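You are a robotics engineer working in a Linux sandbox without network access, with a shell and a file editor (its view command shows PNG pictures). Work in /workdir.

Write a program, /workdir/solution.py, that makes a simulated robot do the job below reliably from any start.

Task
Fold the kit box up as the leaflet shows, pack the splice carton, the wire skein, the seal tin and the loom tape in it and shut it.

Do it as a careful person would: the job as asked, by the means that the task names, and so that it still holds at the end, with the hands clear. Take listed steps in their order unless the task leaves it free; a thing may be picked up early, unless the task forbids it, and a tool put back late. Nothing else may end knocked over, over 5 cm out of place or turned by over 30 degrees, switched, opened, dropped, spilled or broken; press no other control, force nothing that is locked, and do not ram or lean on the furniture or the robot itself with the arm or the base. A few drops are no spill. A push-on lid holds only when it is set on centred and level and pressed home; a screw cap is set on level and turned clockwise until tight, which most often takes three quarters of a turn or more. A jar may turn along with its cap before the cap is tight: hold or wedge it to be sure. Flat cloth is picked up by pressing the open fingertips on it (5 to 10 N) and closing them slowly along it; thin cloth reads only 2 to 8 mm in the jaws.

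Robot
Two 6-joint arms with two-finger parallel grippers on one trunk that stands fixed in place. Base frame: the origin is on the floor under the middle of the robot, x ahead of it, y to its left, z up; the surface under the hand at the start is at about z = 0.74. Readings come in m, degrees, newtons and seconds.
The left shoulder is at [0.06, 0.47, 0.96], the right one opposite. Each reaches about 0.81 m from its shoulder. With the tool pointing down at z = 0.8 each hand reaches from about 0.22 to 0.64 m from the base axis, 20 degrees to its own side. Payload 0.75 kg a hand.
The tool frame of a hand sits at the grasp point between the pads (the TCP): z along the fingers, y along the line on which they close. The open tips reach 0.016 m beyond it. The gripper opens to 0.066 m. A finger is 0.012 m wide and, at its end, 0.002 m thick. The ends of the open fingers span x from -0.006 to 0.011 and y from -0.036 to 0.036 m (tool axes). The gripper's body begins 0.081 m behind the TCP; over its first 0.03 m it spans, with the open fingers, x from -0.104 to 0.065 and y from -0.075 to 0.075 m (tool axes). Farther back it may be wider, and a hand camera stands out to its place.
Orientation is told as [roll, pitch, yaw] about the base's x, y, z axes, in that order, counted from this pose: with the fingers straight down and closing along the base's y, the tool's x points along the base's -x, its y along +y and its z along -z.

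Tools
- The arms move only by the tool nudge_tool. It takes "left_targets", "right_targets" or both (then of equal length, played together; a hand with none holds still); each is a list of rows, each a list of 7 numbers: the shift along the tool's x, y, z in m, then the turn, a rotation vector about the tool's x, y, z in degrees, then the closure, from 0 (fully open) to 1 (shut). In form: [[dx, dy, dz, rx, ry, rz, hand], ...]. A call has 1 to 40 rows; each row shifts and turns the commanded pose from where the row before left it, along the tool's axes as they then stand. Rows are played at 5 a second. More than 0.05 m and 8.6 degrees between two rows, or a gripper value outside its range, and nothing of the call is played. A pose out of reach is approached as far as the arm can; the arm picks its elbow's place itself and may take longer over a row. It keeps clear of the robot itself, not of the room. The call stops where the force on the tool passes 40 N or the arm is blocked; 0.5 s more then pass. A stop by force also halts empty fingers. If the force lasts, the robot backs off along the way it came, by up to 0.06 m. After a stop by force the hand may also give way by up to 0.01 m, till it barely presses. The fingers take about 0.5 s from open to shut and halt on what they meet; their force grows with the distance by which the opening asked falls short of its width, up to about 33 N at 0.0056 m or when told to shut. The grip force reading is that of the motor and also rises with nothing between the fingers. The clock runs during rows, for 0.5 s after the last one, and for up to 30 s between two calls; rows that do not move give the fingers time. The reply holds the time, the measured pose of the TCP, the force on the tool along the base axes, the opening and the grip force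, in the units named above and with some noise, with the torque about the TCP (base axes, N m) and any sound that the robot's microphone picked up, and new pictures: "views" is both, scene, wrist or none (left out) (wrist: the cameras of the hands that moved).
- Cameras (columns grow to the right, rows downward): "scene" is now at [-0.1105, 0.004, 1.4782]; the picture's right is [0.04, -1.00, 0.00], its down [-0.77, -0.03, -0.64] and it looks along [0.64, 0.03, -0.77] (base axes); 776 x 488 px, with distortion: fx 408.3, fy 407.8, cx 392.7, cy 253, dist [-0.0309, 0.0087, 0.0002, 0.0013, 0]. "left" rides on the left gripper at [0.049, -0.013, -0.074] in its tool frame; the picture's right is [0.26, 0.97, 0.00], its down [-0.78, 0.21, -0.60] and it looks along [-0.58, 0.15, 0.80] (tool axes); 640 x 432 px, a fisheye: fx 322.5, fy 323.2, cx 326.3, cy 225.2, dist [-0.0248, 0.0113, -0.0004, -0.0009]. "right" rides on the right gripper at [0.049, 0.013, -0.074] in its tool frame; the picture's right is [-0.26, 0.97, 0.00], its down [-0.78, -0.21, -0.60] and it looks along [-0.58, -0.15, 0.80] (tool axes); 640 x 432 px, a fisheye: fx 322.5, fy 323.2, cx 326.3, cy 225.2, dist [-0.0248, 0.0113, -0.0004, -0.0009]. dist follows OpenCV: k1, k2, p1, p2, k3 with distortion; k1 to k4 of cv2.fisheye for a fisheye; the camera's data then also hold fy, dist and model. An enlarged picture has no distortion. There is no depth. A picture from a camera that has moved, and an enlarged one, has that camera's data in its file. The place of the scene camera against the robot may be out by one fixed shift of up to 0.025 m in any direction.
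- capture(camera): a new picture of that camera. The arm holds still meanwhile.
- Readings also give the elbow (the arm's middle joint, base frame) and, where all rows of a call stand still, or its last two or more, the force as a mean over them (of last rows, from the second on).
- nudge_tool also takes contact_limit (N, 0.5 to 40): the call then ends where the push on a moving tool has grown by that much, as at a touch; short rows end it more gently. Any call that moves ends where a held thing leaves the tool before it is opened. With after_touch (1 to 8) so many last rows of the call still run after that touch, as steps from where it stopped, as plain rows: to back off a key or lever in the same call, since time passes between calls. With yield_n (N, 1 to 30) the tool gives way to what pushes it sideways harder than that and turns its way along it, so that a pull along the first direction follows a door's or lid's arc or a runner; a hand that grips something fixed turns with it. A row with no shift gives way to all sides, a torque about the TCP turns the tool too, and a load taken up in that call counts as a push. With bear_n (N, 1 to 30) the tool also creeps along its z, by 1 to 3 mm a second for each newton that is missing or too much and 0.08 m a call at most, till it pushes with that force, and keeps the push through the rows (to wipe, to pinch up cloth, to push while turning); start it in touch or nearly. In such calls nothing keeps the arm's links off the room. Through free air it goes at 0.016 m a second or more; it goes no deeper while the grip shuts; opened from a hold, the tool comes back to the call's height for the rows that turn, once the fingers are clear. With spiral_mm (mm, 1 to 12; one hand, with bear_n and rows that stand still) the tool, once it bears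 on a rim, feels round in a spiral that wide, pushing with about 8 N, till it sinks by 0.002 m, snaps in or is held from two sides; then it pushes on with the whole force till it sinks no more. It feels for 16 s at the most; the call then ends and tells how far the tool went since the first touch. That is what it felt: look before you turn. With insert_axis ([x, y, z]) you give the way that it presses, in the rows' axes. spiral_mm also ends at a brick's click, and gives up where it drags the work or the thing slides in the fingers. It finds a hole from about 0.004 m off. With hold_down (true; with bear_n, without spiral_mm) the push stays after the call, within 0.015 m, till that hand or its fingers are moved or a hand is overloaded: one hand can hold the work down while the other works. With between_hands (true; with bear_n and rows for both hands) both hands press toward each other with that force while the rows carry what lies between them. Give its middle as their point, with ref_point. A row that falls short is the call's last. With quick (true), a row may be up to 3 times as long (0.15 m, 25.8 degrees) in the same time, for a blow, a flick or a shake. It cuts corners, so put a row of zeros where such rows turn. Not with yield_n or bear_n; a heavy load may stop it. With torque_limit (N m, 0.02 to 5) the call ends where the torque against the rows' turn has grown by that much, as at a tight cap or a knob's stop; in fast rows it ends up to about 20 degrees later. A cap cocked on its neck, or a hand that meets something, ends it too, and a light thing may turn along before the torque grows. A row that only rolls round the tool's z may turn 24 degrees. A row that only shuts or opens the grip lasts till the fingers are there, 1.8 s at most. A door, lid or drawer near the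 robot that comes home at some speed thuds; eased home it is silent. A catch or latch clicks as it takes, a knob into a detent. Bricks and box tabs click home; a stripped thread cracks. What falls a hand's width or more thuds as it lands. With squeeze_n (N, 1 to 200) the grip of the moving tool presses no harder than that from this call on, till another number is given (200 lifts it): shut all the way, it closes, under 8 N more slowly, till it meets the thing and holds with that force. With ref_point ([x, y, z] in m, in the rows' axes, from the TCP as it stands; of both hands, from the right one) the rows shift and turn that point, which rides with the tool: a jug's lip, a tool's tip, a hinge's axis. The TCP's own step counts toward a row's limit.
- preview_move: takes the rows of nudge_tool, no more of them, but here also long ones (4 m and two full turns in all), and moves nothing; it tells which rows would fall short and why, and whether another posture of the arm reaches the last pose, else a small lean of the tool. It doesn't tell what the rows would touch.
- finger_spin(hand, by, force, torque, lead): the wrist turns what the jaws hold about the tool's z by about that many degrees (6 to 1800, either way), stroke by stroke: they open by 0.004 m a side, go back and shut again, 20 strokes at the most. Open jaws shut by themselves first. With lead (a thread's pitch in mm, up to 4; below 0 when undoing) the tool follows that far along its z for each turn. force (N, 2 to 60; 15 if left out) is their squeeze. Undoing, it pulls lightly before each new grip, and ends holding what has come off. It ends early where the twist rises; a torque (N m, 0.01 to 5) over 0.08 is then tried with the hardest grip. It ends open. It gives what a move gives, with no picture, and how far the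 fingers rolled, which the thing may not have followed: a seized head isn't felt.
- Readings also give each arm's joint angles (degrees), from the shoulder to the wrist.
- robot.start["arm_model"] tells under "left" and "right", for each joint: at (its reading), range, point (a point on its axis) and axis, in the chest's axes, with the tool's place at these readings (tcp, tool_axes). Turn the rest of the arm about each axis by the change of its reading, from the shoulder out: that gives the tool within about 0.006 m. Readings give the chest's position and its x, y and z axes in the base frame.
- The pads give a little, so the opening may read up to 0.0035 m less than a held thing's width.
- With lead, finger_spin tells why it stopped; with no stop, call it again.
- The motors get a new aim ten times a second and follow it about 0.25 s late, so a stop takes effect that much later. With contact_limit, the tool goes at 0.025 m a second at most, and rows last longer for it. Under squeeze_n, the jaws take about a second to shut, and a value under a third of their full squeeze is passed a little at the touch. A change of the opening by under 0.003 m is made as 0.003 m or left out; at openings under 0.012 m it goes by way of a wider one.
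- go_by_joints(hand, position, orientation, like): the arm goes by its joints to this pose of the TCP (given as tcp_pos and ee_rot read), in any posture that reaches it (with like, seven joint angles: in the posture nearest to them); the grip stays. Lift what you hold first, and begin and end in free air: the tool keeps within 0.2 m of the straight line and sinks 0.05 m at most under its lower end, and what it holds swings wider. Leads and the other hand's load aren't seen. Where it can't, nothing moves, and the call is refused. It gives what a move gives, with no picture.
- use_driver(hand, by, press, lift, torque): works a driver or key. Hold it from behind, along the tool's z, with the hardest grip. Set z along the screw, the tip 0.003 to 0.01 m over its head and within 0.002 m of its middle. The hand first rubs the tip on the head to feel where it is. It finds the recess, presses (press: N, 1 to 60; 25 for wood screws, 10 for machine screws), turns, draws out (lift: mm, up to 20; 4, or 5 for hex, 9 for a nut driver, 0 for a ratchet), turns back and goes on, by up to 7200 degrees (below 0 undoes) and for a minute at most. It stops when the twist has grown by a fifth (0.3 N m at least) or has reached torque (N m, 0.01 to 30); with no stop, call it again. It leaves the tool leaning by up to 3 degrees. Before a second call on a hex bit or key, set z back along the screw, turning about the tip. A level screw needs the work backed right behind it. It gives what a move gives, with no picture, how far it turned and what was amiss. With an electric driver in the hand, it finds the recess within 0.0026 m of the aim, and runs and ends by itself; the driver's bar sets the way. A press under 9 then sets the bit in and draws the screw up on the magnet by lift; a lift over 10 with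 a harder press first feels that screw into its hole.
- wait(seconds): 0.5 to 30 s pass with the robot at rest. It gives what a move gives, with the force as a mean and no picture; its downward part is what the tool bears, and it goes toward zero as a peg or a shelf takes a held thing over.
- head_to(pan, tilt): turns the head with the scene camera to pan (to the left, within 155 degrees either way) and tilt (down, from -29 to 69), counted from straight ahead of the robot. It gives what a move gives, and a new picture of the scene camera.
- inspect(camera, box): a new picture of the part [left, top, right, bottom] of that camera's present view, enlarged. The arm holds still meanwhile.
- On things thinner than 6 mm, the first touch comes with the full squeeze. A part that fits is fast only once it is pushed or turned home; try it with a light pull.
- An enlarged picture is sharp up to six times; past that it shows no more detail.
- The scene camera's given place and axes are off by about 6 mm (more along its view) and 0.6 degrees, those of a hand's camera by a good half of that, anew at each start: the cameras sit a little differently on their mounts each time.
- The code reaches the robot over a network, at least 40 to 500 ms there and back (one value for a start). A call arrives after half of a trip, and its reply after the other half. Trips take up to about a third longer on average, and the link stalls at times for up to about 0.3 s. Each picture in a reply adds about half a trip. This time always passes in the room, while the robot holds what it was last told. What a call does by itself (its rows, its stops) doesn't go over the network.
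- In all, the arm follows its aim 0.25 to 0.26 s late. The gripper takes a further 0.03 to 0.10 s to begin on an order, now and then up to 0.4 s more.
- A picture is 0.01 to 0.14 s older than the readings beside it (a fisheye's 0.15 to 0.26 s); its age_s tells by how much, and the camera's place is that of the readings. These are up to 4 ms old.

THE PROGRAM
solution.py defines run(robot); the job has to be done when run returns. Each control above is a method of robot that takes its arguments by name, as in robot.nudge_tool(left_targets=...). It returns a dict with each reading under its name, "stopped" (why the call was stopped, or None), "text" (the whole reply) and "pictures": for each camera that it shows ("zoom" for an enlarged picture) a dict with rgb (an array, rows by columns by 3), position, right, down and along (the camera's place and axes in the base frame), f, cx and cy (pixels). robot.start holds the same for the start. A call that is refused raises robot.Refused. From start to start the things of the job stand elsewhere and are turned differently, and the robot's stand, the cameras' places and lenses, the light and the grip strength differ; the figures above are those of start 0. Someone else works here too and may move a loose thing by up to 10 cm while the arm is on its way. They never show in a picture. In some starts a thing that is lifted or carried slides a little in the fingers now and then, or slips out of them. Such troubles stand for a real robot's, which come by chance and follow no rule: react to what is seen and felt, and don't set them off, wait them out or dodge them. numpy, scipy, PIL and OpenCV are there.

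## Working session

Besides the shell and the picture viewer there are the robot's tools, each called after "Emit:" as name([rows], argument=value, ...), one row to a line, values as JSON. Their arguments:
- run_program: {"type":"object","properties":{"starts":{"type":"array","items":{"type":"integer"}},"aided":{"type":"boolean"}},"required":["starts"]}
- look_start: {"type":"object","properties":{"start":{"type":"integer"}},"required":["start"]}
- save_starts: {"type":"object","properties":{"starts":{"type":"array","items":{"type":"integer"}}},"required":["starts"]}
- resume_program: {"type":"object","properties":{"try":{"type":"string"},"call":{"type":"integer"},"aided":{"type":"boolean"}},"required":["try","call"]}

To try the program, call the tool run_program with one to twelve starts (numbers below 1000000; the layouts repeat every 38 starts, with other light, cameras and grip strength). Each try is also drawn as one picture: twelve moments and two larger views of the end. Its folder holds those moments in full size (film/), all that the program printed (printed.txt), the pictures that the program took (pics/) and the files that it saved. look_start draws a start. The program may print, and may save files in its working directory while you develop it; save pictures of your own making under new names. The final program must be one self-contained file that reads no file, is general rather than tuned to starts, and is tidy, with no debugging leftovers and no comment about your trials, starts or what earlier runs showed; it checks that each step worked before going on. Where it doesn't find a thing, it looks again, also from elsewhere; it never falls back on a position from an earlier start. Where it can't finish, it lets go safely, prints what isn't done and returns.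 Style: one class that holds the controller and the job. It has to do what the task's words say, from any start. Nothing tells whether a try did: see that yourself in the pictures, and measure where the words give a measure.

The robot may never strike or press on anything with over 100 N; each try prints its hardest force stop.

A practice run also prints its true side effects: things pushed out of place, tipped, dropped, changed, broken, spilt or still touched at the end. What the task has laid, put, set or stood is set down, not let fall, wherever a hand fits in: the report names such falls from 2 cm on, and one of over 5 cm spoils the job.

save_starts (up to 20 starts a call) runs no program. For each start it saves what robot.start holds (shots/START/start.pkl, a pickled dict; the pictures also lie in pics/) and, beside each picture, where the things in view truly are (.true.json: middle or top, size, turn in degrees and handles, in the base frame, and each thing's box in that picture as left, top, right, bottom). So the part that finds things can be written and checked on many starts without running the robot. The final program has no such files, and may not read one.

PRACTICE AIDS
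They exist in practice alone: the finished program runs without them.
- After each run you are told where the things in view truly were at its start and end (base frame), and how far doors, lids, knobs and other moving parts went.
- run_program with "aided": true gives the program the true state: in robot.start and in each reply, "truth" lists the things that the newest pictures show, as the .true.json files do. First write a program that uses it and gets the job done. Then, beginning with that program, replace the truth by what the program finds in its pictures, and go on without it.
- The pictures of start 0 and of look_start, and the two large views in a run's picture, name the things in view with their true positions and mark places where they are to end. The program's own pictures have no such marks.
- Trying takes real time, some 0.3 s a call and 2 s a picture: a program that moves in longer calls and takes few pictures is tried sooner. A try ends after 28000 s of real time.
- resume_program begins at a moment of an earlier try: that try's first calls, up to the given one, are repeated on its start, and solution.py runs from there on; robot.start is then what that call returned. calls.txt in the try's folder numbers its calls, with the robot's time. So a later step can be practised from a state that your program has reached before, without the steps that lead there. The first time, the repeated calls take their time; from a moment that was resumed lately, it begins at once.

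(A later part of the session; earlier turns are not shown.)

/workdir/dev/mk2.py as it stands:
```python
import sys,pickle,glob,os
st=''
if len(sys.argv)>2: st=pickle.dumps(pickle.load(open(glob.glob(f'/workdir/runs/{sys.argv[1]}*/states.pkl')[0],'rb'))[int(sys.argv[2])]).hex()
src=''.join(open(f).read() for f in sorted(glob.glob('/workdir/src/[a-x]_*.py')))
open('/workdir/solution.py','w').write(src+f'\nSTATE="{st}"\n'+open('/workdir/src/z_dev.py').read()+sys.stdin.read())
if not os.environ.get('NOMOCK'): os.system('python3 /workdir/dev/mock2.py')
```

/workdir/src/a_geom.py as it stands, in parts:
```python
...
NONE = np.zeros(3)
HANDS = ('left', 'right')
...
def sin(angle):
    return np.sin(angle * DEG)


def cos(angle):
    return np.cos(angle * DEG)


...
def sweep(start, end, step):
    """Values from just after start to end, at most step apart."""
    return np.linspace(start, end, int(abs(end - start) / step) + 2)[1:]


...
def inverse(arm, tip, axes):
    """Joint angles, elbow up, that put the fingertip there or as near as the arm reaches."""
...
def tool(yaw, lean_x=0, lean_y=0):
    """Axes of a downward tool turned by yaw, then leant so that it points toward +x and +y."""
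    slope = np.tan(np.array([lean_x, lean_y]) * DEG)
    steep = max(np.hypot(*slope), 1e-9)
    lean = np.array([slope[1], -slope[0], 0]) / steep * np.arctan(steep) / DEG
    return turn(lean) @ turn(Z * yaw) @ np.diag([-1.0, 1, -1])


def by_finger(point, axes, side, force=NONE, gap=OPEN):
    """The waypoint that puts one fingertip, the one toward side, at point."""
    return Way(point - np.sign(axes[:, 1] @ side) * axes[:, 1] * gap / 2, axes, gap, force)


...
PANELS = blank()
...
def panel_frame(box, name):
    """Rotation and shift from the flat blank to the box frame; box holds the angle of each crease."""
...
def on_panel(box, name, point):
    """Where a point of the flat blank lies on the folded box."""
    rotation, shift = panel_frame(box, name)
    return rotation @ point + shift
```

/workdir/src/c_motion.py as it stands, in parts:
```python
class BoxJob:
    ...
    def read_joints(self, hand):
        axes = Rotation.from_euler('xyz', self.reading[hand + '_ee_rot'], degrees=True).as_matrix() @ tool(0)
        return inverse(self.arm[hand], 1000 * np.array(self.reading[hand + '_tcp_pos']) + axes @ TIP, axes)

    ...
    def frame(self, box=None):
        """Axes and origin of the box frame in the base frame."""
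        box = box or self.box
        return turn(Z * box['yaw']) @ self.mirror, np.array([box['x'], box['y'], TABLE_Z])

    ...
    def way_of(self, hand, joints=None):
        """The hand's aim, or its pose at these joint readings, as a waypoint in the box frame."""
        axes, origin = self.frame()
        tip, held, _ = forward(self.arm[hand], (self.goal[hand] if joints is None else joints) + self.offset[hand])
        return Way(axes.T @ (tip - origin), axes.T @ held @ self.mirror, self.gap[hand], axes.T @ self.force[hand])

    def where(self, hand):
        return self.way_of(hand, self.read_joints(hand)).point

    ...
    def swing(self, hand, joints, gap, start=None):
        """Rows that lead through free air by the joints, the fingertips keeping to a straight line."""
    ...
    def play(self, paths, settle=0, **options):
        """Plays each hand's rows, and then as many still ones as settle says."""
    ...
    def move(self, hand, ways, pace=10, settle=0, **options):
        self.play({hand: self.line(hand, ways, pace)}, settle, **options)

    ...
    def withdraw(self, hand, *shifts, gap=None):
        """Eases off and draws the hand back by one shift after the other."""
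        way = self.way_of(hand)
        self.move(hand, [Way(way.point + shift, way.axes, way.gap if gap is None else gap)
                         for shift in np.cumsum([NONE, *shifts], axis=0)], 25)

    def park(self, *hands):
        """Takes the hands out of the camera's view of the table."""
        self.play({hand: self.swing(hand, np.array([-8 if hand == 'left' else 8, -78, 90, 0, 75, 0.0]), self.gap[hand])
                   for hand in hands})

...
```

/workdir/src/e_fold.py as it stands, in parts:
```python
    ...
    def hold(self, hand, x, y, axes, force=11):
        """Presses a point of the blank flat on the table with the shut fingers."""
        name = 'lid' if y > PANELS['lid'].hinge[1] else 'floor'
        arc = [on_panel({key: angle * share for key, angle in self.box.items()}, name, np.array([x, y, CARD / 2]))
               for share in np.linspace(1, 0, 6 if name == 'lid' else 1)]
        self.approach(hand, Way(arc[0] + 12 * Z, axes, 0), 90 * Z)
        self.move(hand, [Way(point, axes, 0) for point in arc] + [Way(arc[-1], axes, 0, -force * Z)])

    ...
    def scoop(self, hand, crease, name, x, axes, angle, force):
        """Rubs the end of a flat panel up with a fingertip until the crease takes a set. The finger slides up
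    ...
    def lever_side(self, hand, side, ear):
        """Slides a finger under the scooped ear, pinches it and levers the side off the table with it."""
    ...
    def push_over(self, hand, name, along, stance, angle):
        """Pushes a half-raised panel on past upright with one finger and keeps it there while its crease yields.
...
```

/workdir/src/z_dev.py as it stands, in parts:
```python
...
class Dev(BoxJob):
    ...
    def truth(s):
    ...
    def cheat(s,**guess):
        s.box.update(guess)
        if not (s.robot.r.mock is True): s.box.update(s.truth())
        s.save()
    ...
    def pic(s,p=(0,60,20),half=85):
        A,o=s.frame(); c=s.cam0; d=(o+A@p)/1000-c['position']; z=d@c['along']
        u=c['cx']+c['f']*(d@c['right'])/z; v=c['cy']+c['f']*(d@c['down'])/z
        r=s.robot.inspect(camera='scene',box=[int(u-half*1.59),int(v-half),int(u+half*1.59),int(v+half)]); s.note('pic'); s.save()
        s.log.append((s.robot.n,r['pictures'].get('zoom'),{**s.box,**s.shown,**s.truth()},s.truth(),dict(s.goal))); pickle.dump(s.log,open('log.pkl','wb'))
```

View /workdir/runs/037_start23/film.png

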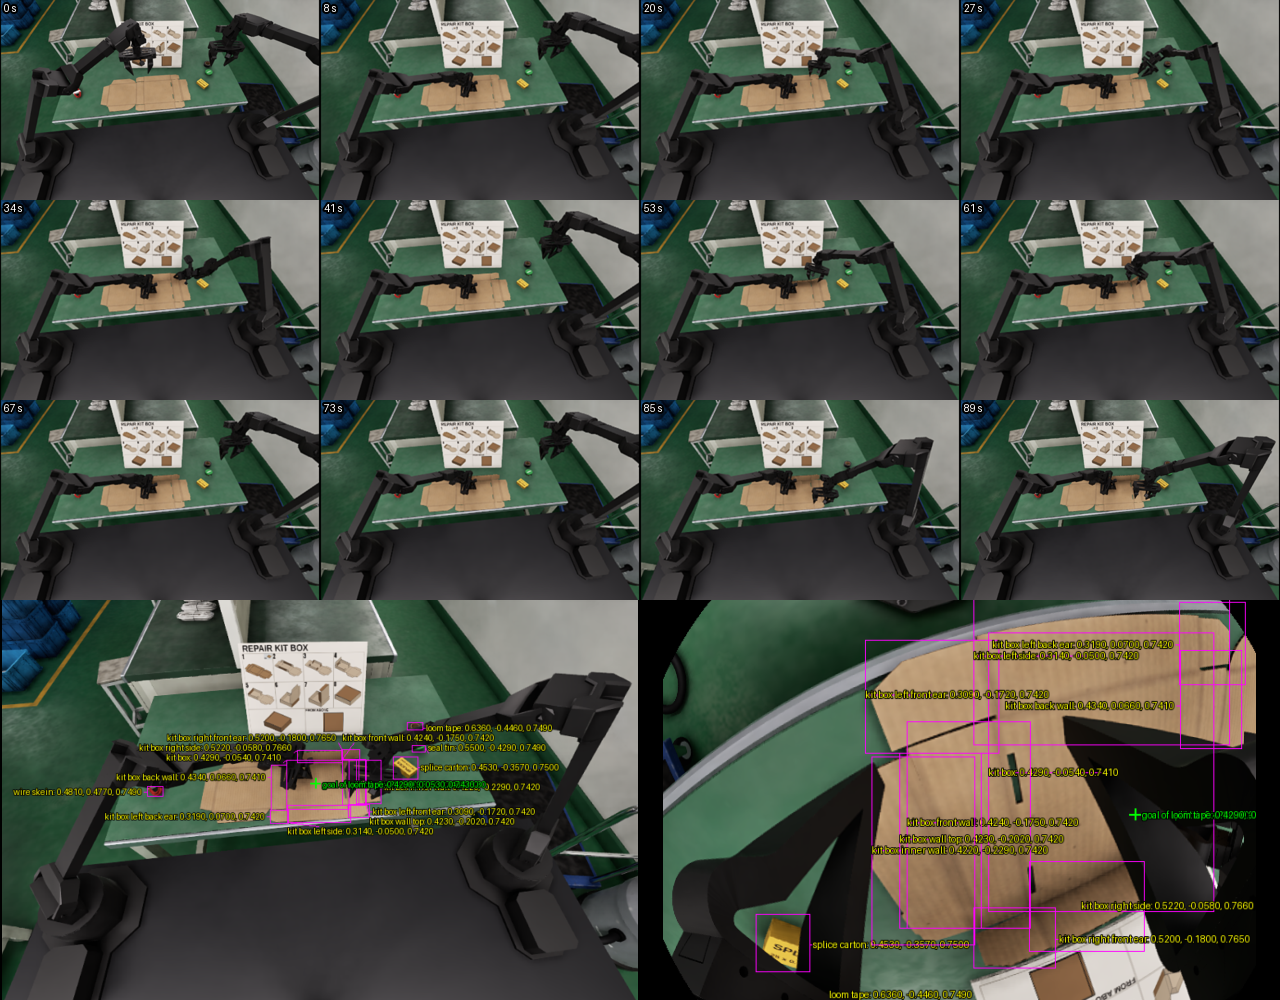

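```bash
cd /workdir; python3 dev/mk2.py <<'E'
def run(robot):
    j=Dev(robot,23); j.box.update(j.truth()); F,B=j.front,j.rear
    j.park(*HANDS); j.pic(); j.cheat()
    for s,n in((1,'far'),(-1,'near')):
        side,ear=n+' side',n+' front ear'
        j.hold(B,-s*15,25,tool(70,10,-27))
        j.cheat()
        j.scoop(F,ear,ear,s*111+4,tool(0,0,20),54,4); j.cheat(**{ear:24}); assert j.box[ear]>10
        j.verbose=s<0
        j.lever_side(F,side,ear); j.cheat(**{ear:23,side:25})
        j.push_over(F,side,-70*Y,[(55,-s*90,-s*6,18+7*s),(88,-s*18,0,8),(120,-s*18,0,8),(145,-s*35,0,5)],148)
        j.withdraw(B,100*Z); j.park(F); j.cheat(**{ear:0,side:86}); j.verbose=True
    j.park(B); j.pic((0,0,20),60); j.cheat()
E
```

```text
mock okWARN 38 ['lever_side', 'move'] {'table': 9}  [array([ 23., -37.,  95.,  60.,  68.,   4.])]
```

Emit:
run_program(starts=[23], aided=true)

```text
start 23: the program crashed; ended at 23 s after 10 calls; force stops 0; side effects: rk box is still touched; picture: runs/040_start23/film.png
truly, at the start (base frame, m): kit box middle [0.432, -0.057, 0.741], turned -1.0 degrees; splice carton middle [0.453, -0.357, 0.75], turned 33.0 degrees; kit box inside top [0.432, -0.056, 0.743], turned -1.0 degrees; wire skein middle [0.481, 0.477, 0.749], turned 26.0 degrees; seal tin middle [0.55, -0.429, 0.749], turned 114.0 degrees; loom tape middle [0.636, -0.446, 0.749], turned 163.0 degrees; kit box left back ear middle [0.319, 0.066, 0.741], turned to 0.0 degrees (shut 90.0, open 0.0); kit box back wall middle [0.435, 0.063, 0.741], turned to -0.0 degrees (shut 90.0, open 0.0); kit box left side middle [0.316, -0.054, 0.741], turned to 0.0 degrees (shut 90.0, open 0.0); kit box inner wall middle [0.427, -0.232, 0.741], turned to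 0.0 degrees (shut 90.0, open 0.0); kit box left lid wing middle [0.332, 0.185, 0.741], turned to 0.0 degrees (shut 90.0, open 0.0); kit box wall top middle [0.428, -0.206, 0.741], turned to -0.0 degrees (shut 90.0, open 0.0); kit box lid middle [0.438, 0.179, 0.741], turned to 0.0 degrees (shut 90.0, open 0.0); kit box left front ear middle [0.313, -0.177, 0.741], turned to -0.0 degrees (shut 90.0, open 0.0); kit box front wall middle [0.429, -0.178, 0.741], turned to -0.0 degrees (shut 90.0, open 0.0); kit box right back ear middle [0.55, 0.06, 0.741], turned to 0.0 degrees (shut 90.0, open 0.0)
truly, at the end (base frame, m): kit box middle [0.431, -0.054, 0.741], turned -1.0 degrees; splice carton middle [0.453, -0.357, 0.75], turned 33.0 degrees; kit box inside top [0.431, -0.053, 0.743], turned -1.0 degrees; wire skein middle [0.481, 0.477, 0.749], turned 26.0 degrees; seal tin middle [0.55, -0.429, 0.749], turned 114.0 degrees; loom tape middle [0.636, -0.446, 0.749], turned 163.0 degrees; kit box right front ear middle [0.545, -0.179, 0.744], turned to 5.0 degrees (shut 90.0, open 0.0); kit box back wall middle [0.433, 0.066, 0.741], turned to 0.0 degrees (shut 90.0, open 0.0); kit box left side middle [0.315, -0.053, 0.742], turned to 0.0 degrees (shut 90.0, open 0.0); kit box left back ear middle [0.318, 0.068, 0.742], turned to 0.0 degrees (shut 90.0, open 0.0); kit box front wall middle [0.429, -0.175, 0.742], turned to 0.0 degrees (shut 90.0, open 0.0); kit box wall top middle [0.429, -0.203, 0.742], turned to -0.0 degrees (shut 90.0, open 0.0); kit box right side middle [0.547, -0.056, 0.742], turned to 0.1 degrees (shut 90.0, open 0.0); kit box inner wall middle [0.428, -0.23, 0.742], turned to -0.0 degrees (shut 90.0, open 0.0); kit box right back ear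 middle [0.548, 0.064, 0.742], turned to 0.0 degrees (shut 90.0, open 0.0); kit box left front ear middle [0.314, -0.175, 0.742], turned to 0.0 degrees (shut 90.0, open 0.0)
truly, parts that move: kit box left back ear turns from 90 (shut) to 0 (open) degrees: 0 at the start, 0 to 0 on the way, 0 at the end; kit box back wall turns from 90 (shut) to 0 (open) degrees: -0 at the start, -0 to -0 on the way, 0 at the end; kit box left side turns from 90 (shut) to 0 (open) degrees: 0 at the start, 0 to 0 on the way, 0 at the end; kit box inner wall turns from 90 (shut) to 0 (open) degrees: 0 at the start, 0 to 0 on the way, -0 at the end; kit box left lid wing turns from 90 (shut) to 0 (open) degrees: 0 at the start, 0 to 0 on the way, 0 at the end; kit box wall top turns from 90 (shut) to 0 (open) degrees: -0 at the start, -0 to -0 on the way, -0 at the end; kit box lid turns from 90 (shut) to 0 (open) degrees: 0 at the start, 0 to 0 on the way, -0 at the end; kit box left front ear turns from 90 (shut) to 0 (open) degrees: -0 at the start, -0 to -0 on the way, 0 at the end
2 pic | X=432 Y=-57 YA=-1
4 hold l -17,24,1 e-2,-1,-2 F3,-6,15 g0.0 | 
6 touch_ r 120,-130,14 e0,0,-2 F1,-1,5 g65.9 | 
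7 touch_ r 120,-130,14 e0,0,0 F-3,-2,5 g66.1 | 
8 scoop r 113,-115,15 e-2,6,1 F0,-6,0 g66.1 | Y=-55
9 scoop r 101,-75,58 e-12,16,-6 F-4,-3,0 g66.1 | ffE=5
Traceback (most recent call last):
  File "solution.py", line 510, in run
    j.scoop(F,ear,ear,s*111+4,tool(0,0,20),54,4); j.cheat(**{ear:24}); assert j.box[ear]>10
                                                                              ^^^^^^^^^^^^^
AssertionError
```

```bash
cd /workdir; python3 dev/mk2.py 040 8 <<'E'
def run(robot):
    j=Dev(robot,23); F,B=j.front,j.rear; j.verbose=False
    name='far front ear'; panel=PANELS[name]; out=panel.out; axes=tool(0,0,20); force=4
    end=panel.hinge*Y+panel.depth*out+115*X
    miss=j.way_of(F).point-by_finger(end,axes,out).point
    miss[:2]=(j.where(F)-by_finger(end,axes,out).point)[:2]
    print('miss',miss)
    ways=[by_finger(end + miss + rise * Z, axes, out, Z / 2 - force * out) for rise in (0, 1, 2, 3, 5)]+[by_finger(on_panel({**j.box, name: fold}, name, end) + miss, axes, out,force * (sin(20 - fold) * Z - cos(20 - fold) * out)) for fold in sweep(2, 54, 4)]
    def show():
        t=j.truth(); b={**j.box,**t}; w=j.way_of(F,j.read_joints(F)); tip=w.point-33*w.axes[:,1]
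        A,o=j.frame(); A2,o2=j.frame(b); tip=A2.T@(o+A@tip-o2); R,sh=panel_frame(b,name)
        print(j.robot.n,'ear %.1f'%b[name],'in ear',R.T@(tip-sh)-end,'err',w.point-j.way_of(F).point,'F',j.reading[F+'_wrist_force'],'lag',np.round(j.sent[F]-j.read_joints(F),2).tolist(),'box %.1f %.1f %.1f'%(b['x'],b['y'],b['yaw']))
    show()
    for i in range(0,len(ways),2):
        j.move(F,ways[i:i+2]); show()
E
```

```text
mock ok
```

Emit:
resume_program(try="runs/040_start23", call=8, aided=true)

```text
start 23: the program ran to its end; ended at 27 s after 10 calls; force stops 0; side effects: rk box is still touched; picture: runs/041_start23/film.png
truly, at the start (base frame, m): kit box middle [0.432, -0.057, 0.741], turned -1.0 degrees; splice carton middle [0.453, -0.357, 0.75], turned 33.0 degrees; kit box inside top [0.432, -0.056, 0.743], turned -1.0 degrees; wire skein middle [0.481, 0.477, 0.749], turned 26.0 degrees; seal tin middle [0.55, -0.429, 0.749], turned 114.0 degrees; loom tape middle [0.636, -0.446, 0.749], turned 163.0 degrees; kit box left back ear middle [0.319, 0.066, 0.741], turned to 0.0 degrees (shut 90.0, open 0.0); kit box back wall middle [0.435, 0.063, 0.741], turned to -0.0 degrees (shut 90.0, open 0.0); kit box left side middle [0.316, -0.054, 0.741], turned to 0.0 degrees (shut 90.0, open 0.0); kit box inner wall middle [0.427, -0.232, 0.741], turned to 0.0 degrees (shut 90.0, open 0.0); kit box left lid wing middle [0.332, 0.185, 0.741], turned to 0.0 degrees (shut 90.0, open 0.0); kit box wall top middle [0.428, -0.206, 0.741], turned to -0.0 degrees (shut 90.0, open 0.0); kit box lid middle [0.438, 0.179, 0.741], turned to 0.0 degrees (shut 90.0, open 0.0); kit box left front ear middle [0.313, -0.177, 0.741], turned to -0.0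 degrees (shut 90.0, open 0.0); kit box front wall middle [0.429, -0.178, 0.741], turned to -0.0 degrees (shut 90.0, open 0.0); kit box right back ear middle [0.55, 0.06, 0.741], turned to 0.0 degrees (shut 90.0, open 0.0)
truly, at the end (base frame, m): kit box middle [0.431, -0.054, 0.741], turned -1.0 degrees; splice carton middle [0.453, -0.357, 0.75], turned 33.0 degrees; kit box inside top [0.431, -0.053, 0.743], turned -1.0 degrees; wire skein middle [0.481, 0.477, 0.749], turned 26.0 degrees; seal tin middle [0.55, -0.429, 0.749], turned 114.0 degrees; loom tape middle [0.636, -0.446, 0.749], turned 163.0 degrees; kit box right front ear middle [0.545, -0.179, 0.742], turned to 0.1 degrees (shut 90.0, open 0.0); kit box back wall middle [0.433, 0.066, 0.741], turned to 0.0 degrees (shut 90.0, open 0.0); kit box left side middle [0.315, -0.053, 0.742], turned to 0.0 degrees (shut 90.0, open 0.0); kit box right side middle [0.547, -0.056, 0.742], turned to 0.0 degrees (shut 90.0, open 0.0); kit box front wall middle [0.429, -0.175, 0.742], turned to 0.0 degrees (shut 90.0, open 0.0); kit box left back ear middle [0.317, 0.068, 0.742], turned to 0.0 degrees (shut 90.0, open 0.0); kit box wall top middle [0.429, -0.203, 0.742], turned to -0.0 degrees (shut 90.0, open 0.0); kit box inner wall middle [0.428, -0.229, 0.742], turned to -0.0 degrees (shut 90.0, open 0.0); kit box right back ear middle [0.548, 0.064, 0.742], turned to 0.0 degrees (shut 90.0, open 0.0); kit box left front ear middle [0.314, -0.175, 0.742], turned to 0.0 degrees (shut 90.0, open 0.0)
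truly, parts that move: kit box left back ear turns from 90 (shut) to 0 (open) degrees: 0 at the start, 0 to 0 on the way, 0 at the end; kit box back wall turns from 90 (shut) to 0 (open) degrees: -0 at the start, -0 to -0 on the way, 0 at the end; kit box left side turns from 90 (shut) to 0 (open) degrees: 0 at the start, 0 to 0 on the way, 0 at the end; kit box inner wall turns from 90 (shut) to 0 (open) degrees: 0 at the start, 0 to 0 on the way, -0 at the end; kit box left lid wing turns from 90 (shut) to 0 (open) degrees: 0 at the start, 0 to 0 on the way, 0 at the end; kit box wall top turns from 90 (shut) to 0 (open) degrees: -0 at the start, -0 to -0 on the way, -0 at the end; kit box lid turns from 90 (shut) to 0 (open) degrees: 0 at the start, 0 to 0 on the way, -0 at the end; kit box left front ear turns from 90 (shut) to 0 (open) degrees: -0 at the start, -0 to -0 on the way, 0 at the end
miss [-1.6  6.5  3. ]
8 ear 0.6 in ear [-0.8  3.8  1.8] err [-1.5  6.2  0.8] F [-1.6, -5.9, -0.6] lag [2.2, -1.06, 0.64, 1.1, -0.84, 0.21] box 430.8 -55.1 -1.2
9 ear 0.9 in ear [-1.1  3.9  1.8] err [1.3 1.1 0. ] F [0.1, -6.0, -0.2] lag [2.34, -0.91, -0.06, 0.75, -0.08, 0.17] box 431.4 -54.6 -0.9
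10 ear 1.8 in ear [-1.4  3.5  1.7] err [ 1.   0.9 -1.3] F [2.4, -4.2, -0.6] lag [2.34, -1.21, 0.07, 0.8, -0.16, 0.24] box 431.4 -54.4 -0.9
11 ear 3.6 in ear [-1.6  3.6  1.8] err [ 0.7  0.9 -3.7] F [2.1, -4.2, -1.1] lag [2.07, -1.68, 0.31, 0.79, -0.38, 0.53] box 431.4 -54.4 -0.9
12 ear 9.9 in ear [-1.6  3.3  2.2] err [ 0.8  0.3 -4.8] F [3.6, -3.1, -1.7] lag [2.39, -1.64, 0.16, 0.68, -0.13, 0.46] box 431.4 -54.4 -0.9
13 ear 15.8 in ear [-2.7  3.   3. ] err [-0.4 -0.4 -5.7] F [3.5, -3.8, -1.0] lag [2.45, -1.42, -0.31, 0.51, 0.15, 0.82] box 431.4 -54.4 -0.9
14 ear 0.1 in ear [-17.5  30.2  22.9] err [-16.3  20.5  -8. ] F [0.9, 0.2, -1.4] lag [-0.12, -1.71, -0.01, 0.29, -0.29, -0.04] box 431.4 -54.4 -0.9
15 ear 0.1 in ear [-16.6  31.2  28.4] err [-15.2  17.5  -9. ] F [0.7, 0.5, -1.9] lag [0.18, -1.59, -0.25, 0.11, -0.09, 0.2] box 431.4 -54.4 -0.9
16 ear 0.1 in ear [-15.4  34.2  33.8] err [-13.9  15.7  -9.5] F [0.4, -0.4, -2.4] lag [0.36, -1.53, -0.03, -0.06, -0.23, 0.24] box 431.4 -54.4 -0.9
17 ear 0.1 in ear [-14.6  38.   39.4] err [-13.   13.9  -9.3] F [-2.3, -1.7, 0.4] lag [0.37, -0.31, -0.02, 0.05, -0.22, 0.09] box 431.4 -54.4 -0.9
18 ear 0.1 in ear [-13.4  40.8  44.8] err [-11.9  13.7  -6.3] F [-3.6, -0.9, 0.4] lag [0.35, -0.22, 0.52, 0.19, -0.78, 0.06] box 431.4 -54.4 -0.9
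```

```bash
cd /workdir; NOMOCK=1 python3 dev/mk2.py <<'E'
def run(robot):
    j=Dev(robot); j.verbose=False; j.truth=lambda:{}
    D=[]
    for r in (300,430,560):
        q={h:inverse(j.arm[h],j.arm[h].shoulder*(1,1,0)+np.array([r*0.9,r*(-.43 if h=='left' else .43),860]),tool(0)) for h in HANDS}
        j.play({h:j.swing(h,q[h],66) for h in HANDS},2)
        last=0
        for d,n in((3,3),(3,2),(4,2),(4.5,2),(8,2),(5,3),(5,2),(4,2),(3.5,2),(0,2)):
            j.play({h:[(q[h]+x*np.array([1,-1,1,1,1,1]),66,NONE) for x in np.linspace(last,d,n+1)[1:]] for h in HANDS}); last=d
            print(r,d,*[' '.join('%5.2f'%v for v in j.sent[h]-j.read_joints(h))+' |' for h in HANDS])
E
```

```text
(no output)
```

Emit:
run_program(starts=[23,18,5], aided=true)

```text
start 23: the simulator could not run this start; take another

start 18: the simulator could not run this start; take another

start 5: the simulator could not run this start; take another
```

```bash
cd /workdir; ls runs | tail -4; python3 -m py_compile solution.py && echo compiles; tail -12 solution.py; df -h /workdir | tail -1; free -m | head -2
```

```text
038_start23
039_start23
040_start23
041_start23
compiles
        r=s.robot.inspect(camera='scene',box=[int(u-half*1.59),int(v-half),int(u+half*1.59),int(v+half)]); s.note('pic'); s.save()
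        s.log.append((s.robot.n,r['pictures'].get('zoom'),{**s.box,**s.shown,**s.truth()},s.truth(),dict(s.goal))); pickle.dump(s.log,open('log.pkl','wb'))
def run(robot):
    j=Dev(robot); j.verbose=False; j.truth=lambda:{}
    D=[]
    for r in (300,430,560):
        q={h:inverse(j.arm[h],j.arm[h].shoulder*(1,1,0)+np.array([r*0.9,r*(-.43 if h=='left' else .43),860]),tool(0)) for h in HANDS}
        j.play({h:j.swing(h,q[h],66) for h in HANDS},2)
        last=0
        for d,n in((3,3),(3,2),(4,2),(4.5,2),(8,2),(5,3),(5,2),(4,2),(3.5,2),(0,2)):
            j.play({h:[(q[h]+x*np.array([1,-1,1,1,1,1]),66,NONE) for x in np.linspace(last,d,n+1)[1:]] for h in HANDS}); last=d
            print(r,d,*[' '.join('%5.2f'%v for v in j.sent[h]-j.read_joints(h))+' |' for h in HANDS])
/dev/vda        252G  2.0G   80G   3% /
               total        used        free      shared  buff/cache   available
Mem:            3984         215        3863          13          56        3768
```

Emit:
run_program(starts=[23], aided=true)

```text
start 23: the program crashed; ended at 3 s after 1 calls; force stops 0; side effects: none; picture: runs/043_start23/film.png
truly, at the start (base frame, m): kit box middle [0.432, -0.057, 0.741], turned -1.0 degrees; splice carton middle [0.453, -0.357, 0.75], turned 33.0 degrees; kit box inside top [0.432, -0.056, 0.743], turned -1.0 degrees; wire skein middle [0.481, 0.477, 0.749], turned 26.0 degrees; seal tin middle [0.55, -0.429, 0.749], turned 114.0 degrees; loom tape middle [0.636, -0.446, 0.749], turned 163.0 degrees; kit box left back ear middle [0.319, 0.066, 0.741], turned to 0.0 degrees (shut 90.0, open 0.0); kit box back wall middle [0.435, 0.063, 0.741], turned to -0.0 degrees (shut 90.0, open 0.0); kit box left side middle [0.316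, -0.054, 0.741], turned to 0.0 degrees (shut 90.0, open 0.0); kit box inner wall middle [0.427, -0.232, 0.741], turned to 0.0 degrees (shut 90.0, open 0.0); kit box left lid wing middle [0.332, 0.185, 0.741], turned to 0.0 degrees (shut 90.0, open 0.0); kit box wall top middle [0.428, -0.206, 0.741], turned to -0.0 degrees (shut 90.0, open 0.0); kit box lid middle [0.438, 0.179, 0.741], turned to 0.0 degrees (shut 90.0, open 0.0); kit box left front ear middle [0.313, -0.177, 0.741], turned to -0.0 degrees (shut 90.0, open 0.0); kit box front wall middle [0.429, -0.178, 0.741], turned to -0.0 degrees (shut 90.0, open 0.0); kit box right back ear middle [0.55, 0.06, 0.741], turned to 0.0 degrees (shut 90.0, open 0.0)
truly, at the end (base frame, m): kit box middle [0.432, -0.057, 0.741], turned -1.0 degrees; splice carton middle [0.453, -0.357, 0.75], turned 33.0 degrees; kit box inside top [0.432, -0.056, 0.743], turned -1.0 degrees; wire skein middle [0.481, 0.477, 0.749], turned 26.0 degrees; seal tin middle [0.55, -0.429, 0.749], turned 114.0 degrees; loom tape middle [0.636, -0.446, 0.749], turned 163.0 degrees; kit box lid flap middle [0.441, 0.29, 0.741], turned to 0.0 degrees (shut 90.0, open 0.0); kit box inner wall middle [0.427, -0.232, 0.741], turned to 0.0 degrees (shut 90.0, open 0.0); kit box left front ear middle [0.313, -0.177, 0.741], turned to -0.0 degrees (shut 90.0, open 0.0); kit box left lid wing middle [0.332, 0.185, 0.741], turned to 0.0 degrees (shut 90.0, open 0.0); kit box wall top middle [0.428, -0.206, 0.741], turned to -0.0 degrees (shut 90.0, open 0.0); kit box front wall middle [0.429, -0.178, 0.741], turned to -0.0 degrees (shut 90.0, open 0.0); kit box lid middle [0.438, 0.179, 0.741], turned to 0.0 degrees (shut 90.0, open 0.0); kit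 box right front ear middle [0.544, -0.183, 0.741], turned to -0.0 degrees (shut 90.0, open 0.0); kit box right lid wing middle [0.544, 0.179, 0.741], turned to 0.0 degrees (shut 90.0, open 0.0); kit box left back ear middle [0.319, 0.066, 0.741], turned to 0.0 degrees (shut 90.0, open 0.0)
truly, parts that move: kit box left back ear turns from 90 (shut) to 0 (open) degrees: 0 at the start, 0 to 0 on the way, 0 at the end; kit box back wall turns from 90 (shut) to 0 (open) degrees: -0 at the start, -0 to -0 on the way, -0 at the end; kit box left side turns from 90 (shut) to 0 (open) degrees: 0 at the start, 0 to 0 on the way, 0 at the end; kit box inner wall turns from 90 (shut) to 0 (open) degrees: 0 at the start, 0 to 0 on the way, 0 at the end; kit box left lid wing turns from 90 (shut) to 0 (open) degrees: 0 at the start, 0 to 0 on the way, 0 at the end; kit box wall top turns from 90 (shut) to 0 (open) degrees: -0 at the start, -0 to -0 on the way, -0 at the end; kit box lid turns from 90 (shut) to 0 (open) degrees: 0 at the start, 0 to 0 on the way, 0 at the end; kit box left front ear turns from 90 (shut) to 0 (open) degrees: -0 at the start, -0 to -0 on the way, -0 at the end
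Traceback (most recent call last):
  File "solution.py", line 508, in run
    j.play({h:j.swing(h,q[h],66) for h in HANDS},2)
    ~~~~~~^^^^^^^^^^^^^^^^^^^^^^^^^^^^^^^^^^^^^^^^^
  File "solution.py", line 496, in play
    s.save()
    ~~~~~~^^
  File "solution.py", line 460, in save
    s.meas={h:s.read_joints(h) for h in HANDS}; s.n=s.robot.n; s.states[s.n]=copy.deepcopy({k:v for k,v in s.__dict__.items() if k not in('robot','reading','states','log','verbose','arm')}); s.states[s.n]['arm_']={h:tuple(a) for h,a in s.arm.items()}; pickle.dump(s.states,open('states.pkl','wb'))
                                                                                                                                                                                                                                                            ~~~~~~~~~~~^^^^^^^^^^^^^^^^^^^^^^^^^^^^^^^^^^
AttributeError: Can't get local object 'run.<locals>.<lambda>'
```

```bash
cd /workdir; sed -i 's/; j.truth=lambda:{}//' solution.py; python3 dev/mock2.py
```

```text
mock ok
```

Emit:
run_program(starts=[23,18], aided=true)

```text
start 23: the program ran to its end; ended at 40 s after 33 calls; force stops 0; side effects: none; picture: runs/044_start23/film.png
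truly, at the start (base frame, m): kit box middle [0.432, -0.057, 0.741], turned -1.0 degrees; splice carton middle [0.453, -0.357, 0.75], turned 33.0 degrees; kit box inside top [0.432, -0.056, 0.743], turned -1.0 degrees; wire skein middle [0.481, 0.477, 0.749], turned 26.0 degrees; seal tin middle [0.55, -0.429, 0.749], turned 114.0 degrees; loom tape middle [0.636, -0.446, 0.749], turned 163.0 degrees; kit box left back ear middle [0.319, 0.066, 0.741], turned to 0.0 degrees (shut 90.0, open 0.0); kit box back wall middle [0.435, 0.063, 0.741], turned to -0.0 degrees (shut 90.0, open 0.0); kit box left side middle [0.316, -0.054, 0.741], turned to 0.0 degrees (shut 90.0, open 0.0); kit box inner wall middle [0.427, -0.232, 0.741], turned to 0.0 degrees (shut 90.0, open 0.0); kit box left lid wing middle [0.332, 0.185, 0.741], turned to 0.0 degrees (shut 90.0, open 0.0); kit box wall top middle [0.428, -0.206, 0.741], turned to -0.0 degrees (shut 90.0, open 0.0); kit box lid middle [0.438, 0.179, 0.741], turned to 0.0 degrees (shut 90.0, open 0.0); kit box left front ear middle [0.313, -0.177, 0.741], turned to -0.0 degrees (shut 90.0, open 0.0); kit box front wall middle [0.429, -0.178, 0.741], turned to -0.0 degrees (shut 90.0, open 0.0); kit box right back ear middle [0.55, 0.06, 0.741], turned to 0.0 degrees (shut 90.0, open 0.0)
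truly, at the end (base frame, m): kit box middle [0.432, -0.057, 0.741], turned -1.0 degrees; splice carton middle [0.453, -0.357, 0.75], turned 33.0 degrees; kit box inside top [0.432, -0.056, 0.743], turned -1.0 degrees; wire skein middle [0.481, 0.477, 0.749], turned 26.0 degrees; seal tin middle [0.55, -0.429, 0.749], turned 114.0 degrees; loom tape middle [0.636, -0.446, 0.749], turned 163.0 degrees; kit box right front ear middle [0.544, -0.183, 0.741], turned to -0.0 degrees (shut 90.0, open 0.0); kit box right lid wing middle [0.544, 0.179, 0.741], turned to 0.0 degrees (shut 90.0, open 0.0); kit box lid middle [0.438, 0.179, 0.741], turned to 0.0 degrees (shut 90.0, open 0.0); kit box lid flap middle [0.441, 0.29, 0.741], turned to 0.0 degrees (shut 90.0, open 0.0); kit box inner wall middle [0.427, -0.232, 0.741], turned to 0.0 degrees (shut 90.0, open 0.0); kit box wall top middle [0.428, -0.206, 0.741], turned to -0.0 degrees (shut 90.0, open 0.0); kit box front wall middle [0.429, -0.178, 0.741], turned to -0.0 degrees (shut 90.0, open 0.0); kit box right side middle [0.547, -0.06, 0.741], turned to 0.0 degrees (shut 90.0, open 0.0); kit box right back ear middle [0.55, 0.06, 0.741], turned to 0.0 degrees (shut 90.0, open 0.0); kit box back wall middle [0.435, 0.063, 0.741], turned to -0.0 degrees (shut 90.0, open 0.0)
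truly, parts that move: kit box left back ear turns from 90 (shut) to 0 (open) degrees: 0 at the start, 0 to 0 on the way, 0 at the end; kit box back wall turns from 90 (shut) to 0 (open) degrees: -0 at the start, -0 to -0 on the way, -0 at the end; kit box left side turns from 90 (shut) to 0 (open) degrees: 0 at the start, 0 to 0 on the way, 0 at the end; kit box inner wall turns from 90 (shut) to 0 (open) degrees: 0 at the start, 0 to 0 on the way, 0 at the end; kit box left lid wing turns from 90 (shut) to 0 (open) degrees: 0 at the start, 0 to 0 on the way, 0 at the end; kit box wall top turns from 90 (shut) to 0 (open) degrees: -0 at the start, -0 to -0 on the way, -0 at the end; kit box lid turns from 90 (shut) to 0 (open) degrees: 0 at the start, 0 to 0 on the way, 0 at the end; kit box left front ear turns from 90 (shut) to 0 (open) degrees: -0 at the start, -0 to -0 on the way, -0 at the end
300 3 -0.08 -0.37 -0.10  1.36  0.74 -0.83 |  0.06 -0.64  0.82  0.22 -0.02 -0.02 |
300 3 -0.04 -0.40 -0.20  1.06  0.67 -0.72 |  0.11 -0.58  0.78  0.11 -0.22  0.08 |
300 4 -0.28 -0.44  0.12  1.35  0.51 -1.00 | -0.12 -0.92  1.01  0.30 -0.20 -0.40 |
300 4.5 -0.14 -0.47  0.03  1.11  0.64 -0.86 | -0.08 -0.44  0.65  0.59 -0.05 -0.25 |
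300 8 -0.27 -0.66  0.22  1.28  0.92 -0.86 | -0.09 -0.19  0.22  0.73  0.42 -0.40 |
300 5 -0.24  0.59 -0.63  0.90  0.21 -0.91 |  0.14  0.54 -0.18 -0.16 -0.42 -0.15 |
300 5 -0.23  0.53 -0.54  0.90  0.17 -0.90 |  0.19  0.51 -0.15 -0.26 -0.38 -0.05 |
300 4 -0.09  0.43 -0.36  0.71 -0.14 -0.67 | -0.09  0.56 -0.30 -0.13 -0.34 -0.03 |
300 3.5 -0.19  0.32 -0.46  0.70  0.22 -1.01 | -0.15  0.48 -0.31 -0.07 -0.23 -0.29 |
300 0 -0.12  0.40 -0.63  0.47  0.16 -0.62 | -0.51  0.36 -0.41 -0.03 -0.18 -0.70 |
430 3 -0.09 -1.11  0.04  1.12  0.96 -0.39 |  0.13 -1.01  0.44  0.28 -0.08  0.21 |
430 3 -0.06 -1.13  0.07  1.06  0.82 -0.34 |  0.13 -1.00  0.46  0.22 -0.18  0.14 |
430 4  0.05 -0.95 -0.03  1.09  0.83 -0.16 |  0.06 -1.23  0.61  0.46 -0.09 -0.02 |
430 4.5 -0.17 -0.83 -0.10  1.33  0.62 -0.61 | -0.01 -1.15  0.60  0.54 -0.12 -0.43 |
430 8 -0.09 -0.90  0.21  1.19  0.54 -0.42 | -0.19 -0.66  0.29  0.58  0.11 -0.25 |
430 5 -0.25  0.48 -0.82  0.81  0.22 -0.87 | -0.36  0.59 -0.73  0.06 -0.26 -0.55 |
430 5 -0.31  0.47 -0.80  0.99  0.38 -0.88 | -0.34  0.54 -0.66  0.06 -0.28 -0.53 |
430 4 -0.22  0.26 -0.50  0.64 -0.07 -0.73 | -0.24  0.45 -0.41 -0.04 -0.22 -0.09 |
430 3.5 -0.37  0.29 -0.29  0.83 -0.09 -0.74 | -0.29  0.26 -0.27 -0.05 -0.35 -0.33 |
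430 0 -0.14  0.26 -0.12  0.75 -0.39 -0.68 | -0.27  0.01 -0.08  0.01 -0.51 -0.47 |
560 3 -0.09 -1.60  0.27  0.76  0.31 -0.18 | -0.05 -1.51  0.13  0.57  0.28  0.07 |
560 3 -0.12 -1.59  0.21  0.79  0.27 -0.21 | -0.04 -1.53  0.18  0.38  0.13 -0.02 |
560 4 -0.08 -1.84  0.59  0.88  0.32 -0.14 |  0.04 -1.86  1.01  0.46 -0.24  0.10 |
560 4.5 -0.04 -1.45  0.12  0.98  0.45  0.00 |  0.08 -1.75  0.91  0.39 -0.22  0.16 |
560 8 -0.61 -1.27 -0.11  1.23  0.70 -0.64 | -0.16 -1.31  0.23  0.28  0.08  0.16 |
560 5 -0.19  0.22 -0.35  0.65  0.03 -0.38 | -0.11 -0.11  0.33  0.18 -0.68 -0.20 |
560 5 -0.18  0.20 -0.35  0.65  0.03 -0.37 | -0.07 -0.12  0.29  0.16 -0.27 -0.15 |
560 4 -0.12  0.10 -0.17  0.68 -0.21 -0.44 | -0.16 -0.34  0.74 -0.05 -0.94 -0.28 |
560 3.5 -0.23  0.12 -0.26  0.73 -0.35 -0.48 | -0.13 -0.28  0.55 -0.08 -0.78 -0.26 |
560 0  0.08  0.69 -1.35  0.52  0.46 -0.24 |  0.29 -0.68  1.20 -0.22 -1.33 -0.02 |

start 18: the program ran to its end; ended at 40 s after 33 calls; force stops 0; side effects: none; picture: runs/044_start18/film.png
truly, at the start (base frame, m): kit box middle [0.45, 0.001, 0.741], turned -9.0 degrees; splice carton middle [0.602, -0.212, 0.75], turned -168.0 degrees; kit box inside top [0.45, 0.003, 0.743], turned -9.0 degrees; wire skein middle [0.412, 0.445, 0.749], turned 119.0 degrees; seal tin middle [0.484, -0.319, 0.749], turned -88.0 degrees; loom tape middle [0.348, -0.433, 0.749], turned 166.0 degrees; kit box inner wall middle [0.422, -0.172, 0.741], turned to 0.0 degrees (shut 90.0, open 0.0); kit box wall top middle [0.427, -0.145, 0.741], turned to -0.0 degrees (shut 90.0, open 0.0); kit box front wall middle [0.431, -0.118, 0.741], turned to -0.0 degrees (shut 90.0, open 0.0); kit box left front ear middle [0.317, -0.102, 0.741], turned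 to -0.0 degrees (shut 90.0, open 0.0); kit box left back ear middle [0.355, 0.138, 0.741], turned to 0.0 degrees (shut 90.0, open 0.0); kit box left side middle [0.336, 0.019, 0.741], turned to 0.0 degrees (shut 90.0, open 0.0); kit box back wall middle [0.469, 0.12, 0.741], turned to -0.0 degrees (shut 90.0, open 0.0); kit box right front ear middle [0.545, -0.138, 0.741], turned to -0.0 degrees (shut 90.0, open 0.0); kit box left lid wing middle [0.383, 0.254, 0.741], turned to 0.0 degrees (shut 90.0, open 0.0); kit box lid middle [0.487, 0.234, 0.741], turned to 0.0 degrees (shut 90.0, open 0.0)
truly, at the end (base frame, m): kit box middle [0.45, 0.001, 0.741], turned -9.0 degrees; splice carton middle [0.602, -0.212, 0.75], turned -168.0 degrees; kit box inside top [0.45, 0.003, 0.743], turned -9.0 degrees; wire skein middle [0.412, 0.445, 0.749], turned 119.0 degrees; seal tin middle [0.484, -0.319, 0.749], turned -88.0 degrees; loom tape middle [0.348, -0.433, 0.749], turned 166.0 degrees; kit box right lid wing middle [0.592, 0.221, 0.741], turned to 0.0 degrees (shut 90.0, open 0.0); kit box lid middle [0.487, 0.234, 0.741], turned to 0.0 degrees (shut 90.0, open 0.0); kit box right front ear middle [0.545, -0.138, 0.741], turned to -0.0 degrees (shut 90.0, open 0.0); kit box right back ear middle [0.583, 0.102, 0.741], turned to 0.0 degrees (shut 90.0, open 0.0); kit box lid flap middle [0.505, 0.344, 0.741], turned to 0.0 degrees (shut 90.0, open 0.0); kit box back wall middle [0.469, 0.12, 0.741], turned to -0.0 degrees (shut 90.0, open 0.0); kit box inner wall middle [0.422, -0.172, 0.741], turned to 0.0 degrees (shut 90.0, open 0.0); leaflet middle [0.734, 0.114, 0.873], turned -95.0 degrees; kit box wall top middle [0.427, -0.145, 0.741], turned to -0.0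 degrees (shut 90.0, open 0.0); kit box front wall middle [0.431, -0.118, 0.741], turned to -0.0 degrees (shut 90.0, open 0.0)
truly, parts that move: kit box inner wall turns from 90 (shut) to 0 (open) degrees: 0 at the start, 0 to 0 on the way, 0 at the end; kit box wall top turns from 90 (shut) to 0 (open) degrees: -0 at the start, -0 to -0 on the way, -0 at the end; kit box front wall turns from 90 (shut) to 0 (open) degrees: -0 at the start, -0 to -0 on the way, -0 at the end; kit box left front ear turns from 90 (shut) to 0 (open) degrees: -0 at the start, -0 to -0 on the way, -0 at the end; kit box left back ear turns from 90 (shut) to 0 (open) degrees: 0 at the start, 0 to 0 on the way, 0 at the end; kit box left side turns from 90 (shut) to 0 (open) degrees: 0 at the start, 0 to 0 on the way, 0 at the end; kit box back wall turns from 90 (shut) to 0 (open) degrees: -0 at the start, -0 to -0 on the way, -0 at the end; kit box right front ear turns from 90 (shut) to 0 (open) degrees: -0 at the start, -0 to -0 on the way, -0 at the end
300 3 -0.22 -0.79  0.13  1.01  0.83 -0.76 |  0.19 -0.32  0.44 -0.21  0.00  0.35 |
300 3 -0.23 -0.73  0.03  1.01  0.87 -0.77 |  0.14 -0.28  0.37 -0.23 -0.18  0.21 |
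300 4  0.06 -0.36  0.19  0.79  0.48 -0.43 |  0.14 -0.34  0.26 -0.22  0.54  0.46 |
300 4.5 -0.17 -0.55  0.30  1.11  0.53 -0.49 |  0.13 -0.44  0.33 -0.17  0.39  0.19 |
300 8 -0.20 -0.61  0.45  0.91  0.73 -0.60 |  0.14 -0.39  0.20  0.03  0.65  0.51 |
300 5 -0.35  0.37 -0.25  0.53 -0.27 -0.74 | -0.32  0.48 -0.59 -0.63  0.03  0.08 |
300 5 -0.29  0.33 -0.18  0.54 -0.31 -0.69 | -0.34  0.44 -0.54 -0.57  0.10  0.03 |
300 4 -0.22  0.39 -0.14  0.48 -0.39 -0.68 | -0.26  0.66 -0.56 -0.62 -0.08  0.19 |
300 3.5 -0.24  0.25 -0.31  0.71 -0.09 -0.58 | -0.36  0.55 -0.51 -0.30 -0.23 -0.06 |
300 0 -0.19  0.61 -0.48  0.19 -0.19 -0.32 | -0.26  0.57 -0.68 -0.71 -0.09 -0.13 |
430 3  0.07 -0.86  0.14  0.59  0.51  0.09 |  0.06 -1.21  0.59 -0.12  0.39  0.12 |
430 3  0.05 -0.82  0.06  0.58  0.54 -0.02 |  0.05 -1.10  0.46 -0.13  0.42  0.02 |
430 4  0.11 -0.97  0.28  0.61  0.27 -0.22 |  0.05 -1.15  0.75 -0.12  0.11  0.50 |
430 4.5  0.09 -1.09  0.43  0.74  0.13 -0.13 |  0.04 -1.05  0.48 -0.19  0.28  0.21 |
430 8 -0.12 -0.97  0.20  0.99  0.55 -0.27 |  0.17 -0.96  0.48 -0.10  0.38  0.45 |
430 5 -0.26  0.42 -0.44  0.71 -0.36 -0.66 | -0.04  0.59 -0.34 -0.38 -0.30  0.12 |
430 5 -0.22  0.44 -0.45  0.68 -0.28 -0.61 | -0.03  0.42 -0.23 -0.39 -0.24  0.13 |
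430 4 -0.30  0.31 -0.19  0.63 -0.36 -0.51 | -0.26  0.31 -0.14 -0.33 -0.42  0.10 |
430 3.5 -0.23  0.52 -0.46  0.38 -0.21 -0.61 | -0.18  0.37 -0.33 -0.63 -0.34  0.02 |
430 0 -0.10  0.13  0.03  0.19 -0.75 -0.38 |  0.00  0.50 -0.47 -0.85 -0.36  0.21 |
560 3 -0.15 -1.61  0.12  0.94  0.54 -0.15 |  0.04 -1.76  0.80 -0.09 -0.14  0.29 |
560 3 -0.16 -1.49 -0.13  0.57  0.52 -0.11 |  0.06 -1.58  0.55 -0.14 -0.16  0.31 |
560 4  0.02 -1.58  0.17  0.61  0.35  0.08 | -0.01 -1.22 -0.12 -0.03  0.42  0.11 |
560 4.5 -0.07 -1.64  0.43  0.71 -0.08 -0.05 |  0.10 -1.33  0.18 -0.08 -0.11  0.12 |
560 8 -0.28 -1.30 -0.09  0.84  0.41 -0.23 | -0.33 -1.14 -0.11 -0.05  0.71  0.03 |
560 5 -0.19 -0.07  0.40  0.38 -0.87 -0.33 | -0.33  0.69 -1.05 -0.23  0.03 -0.25 |
560 5 -0.19 -0.15  0.55  0.39 -0.94 -0.23 | -0.33  0.62 -0.95 -0.23 -0.00 -0.25 |
560 4 -0.18 -0.20  0.59  0.41 -0.78 -0.30 | -0.19  0.61 -1.19 -0.51  0.31 -0.51 |
560 3.5 -0.24 -0.06  0.41  0.33 -0.36 -0.33 | -0.32  0.12 -0.11 -0.33 -0.15 -0.21 |
560 0 -0.02 -0.26  0.73  0.19 -1.16 -0.38 |  0.04  0.55 -0.94 -0.50 -0.07 -0.23 |
```

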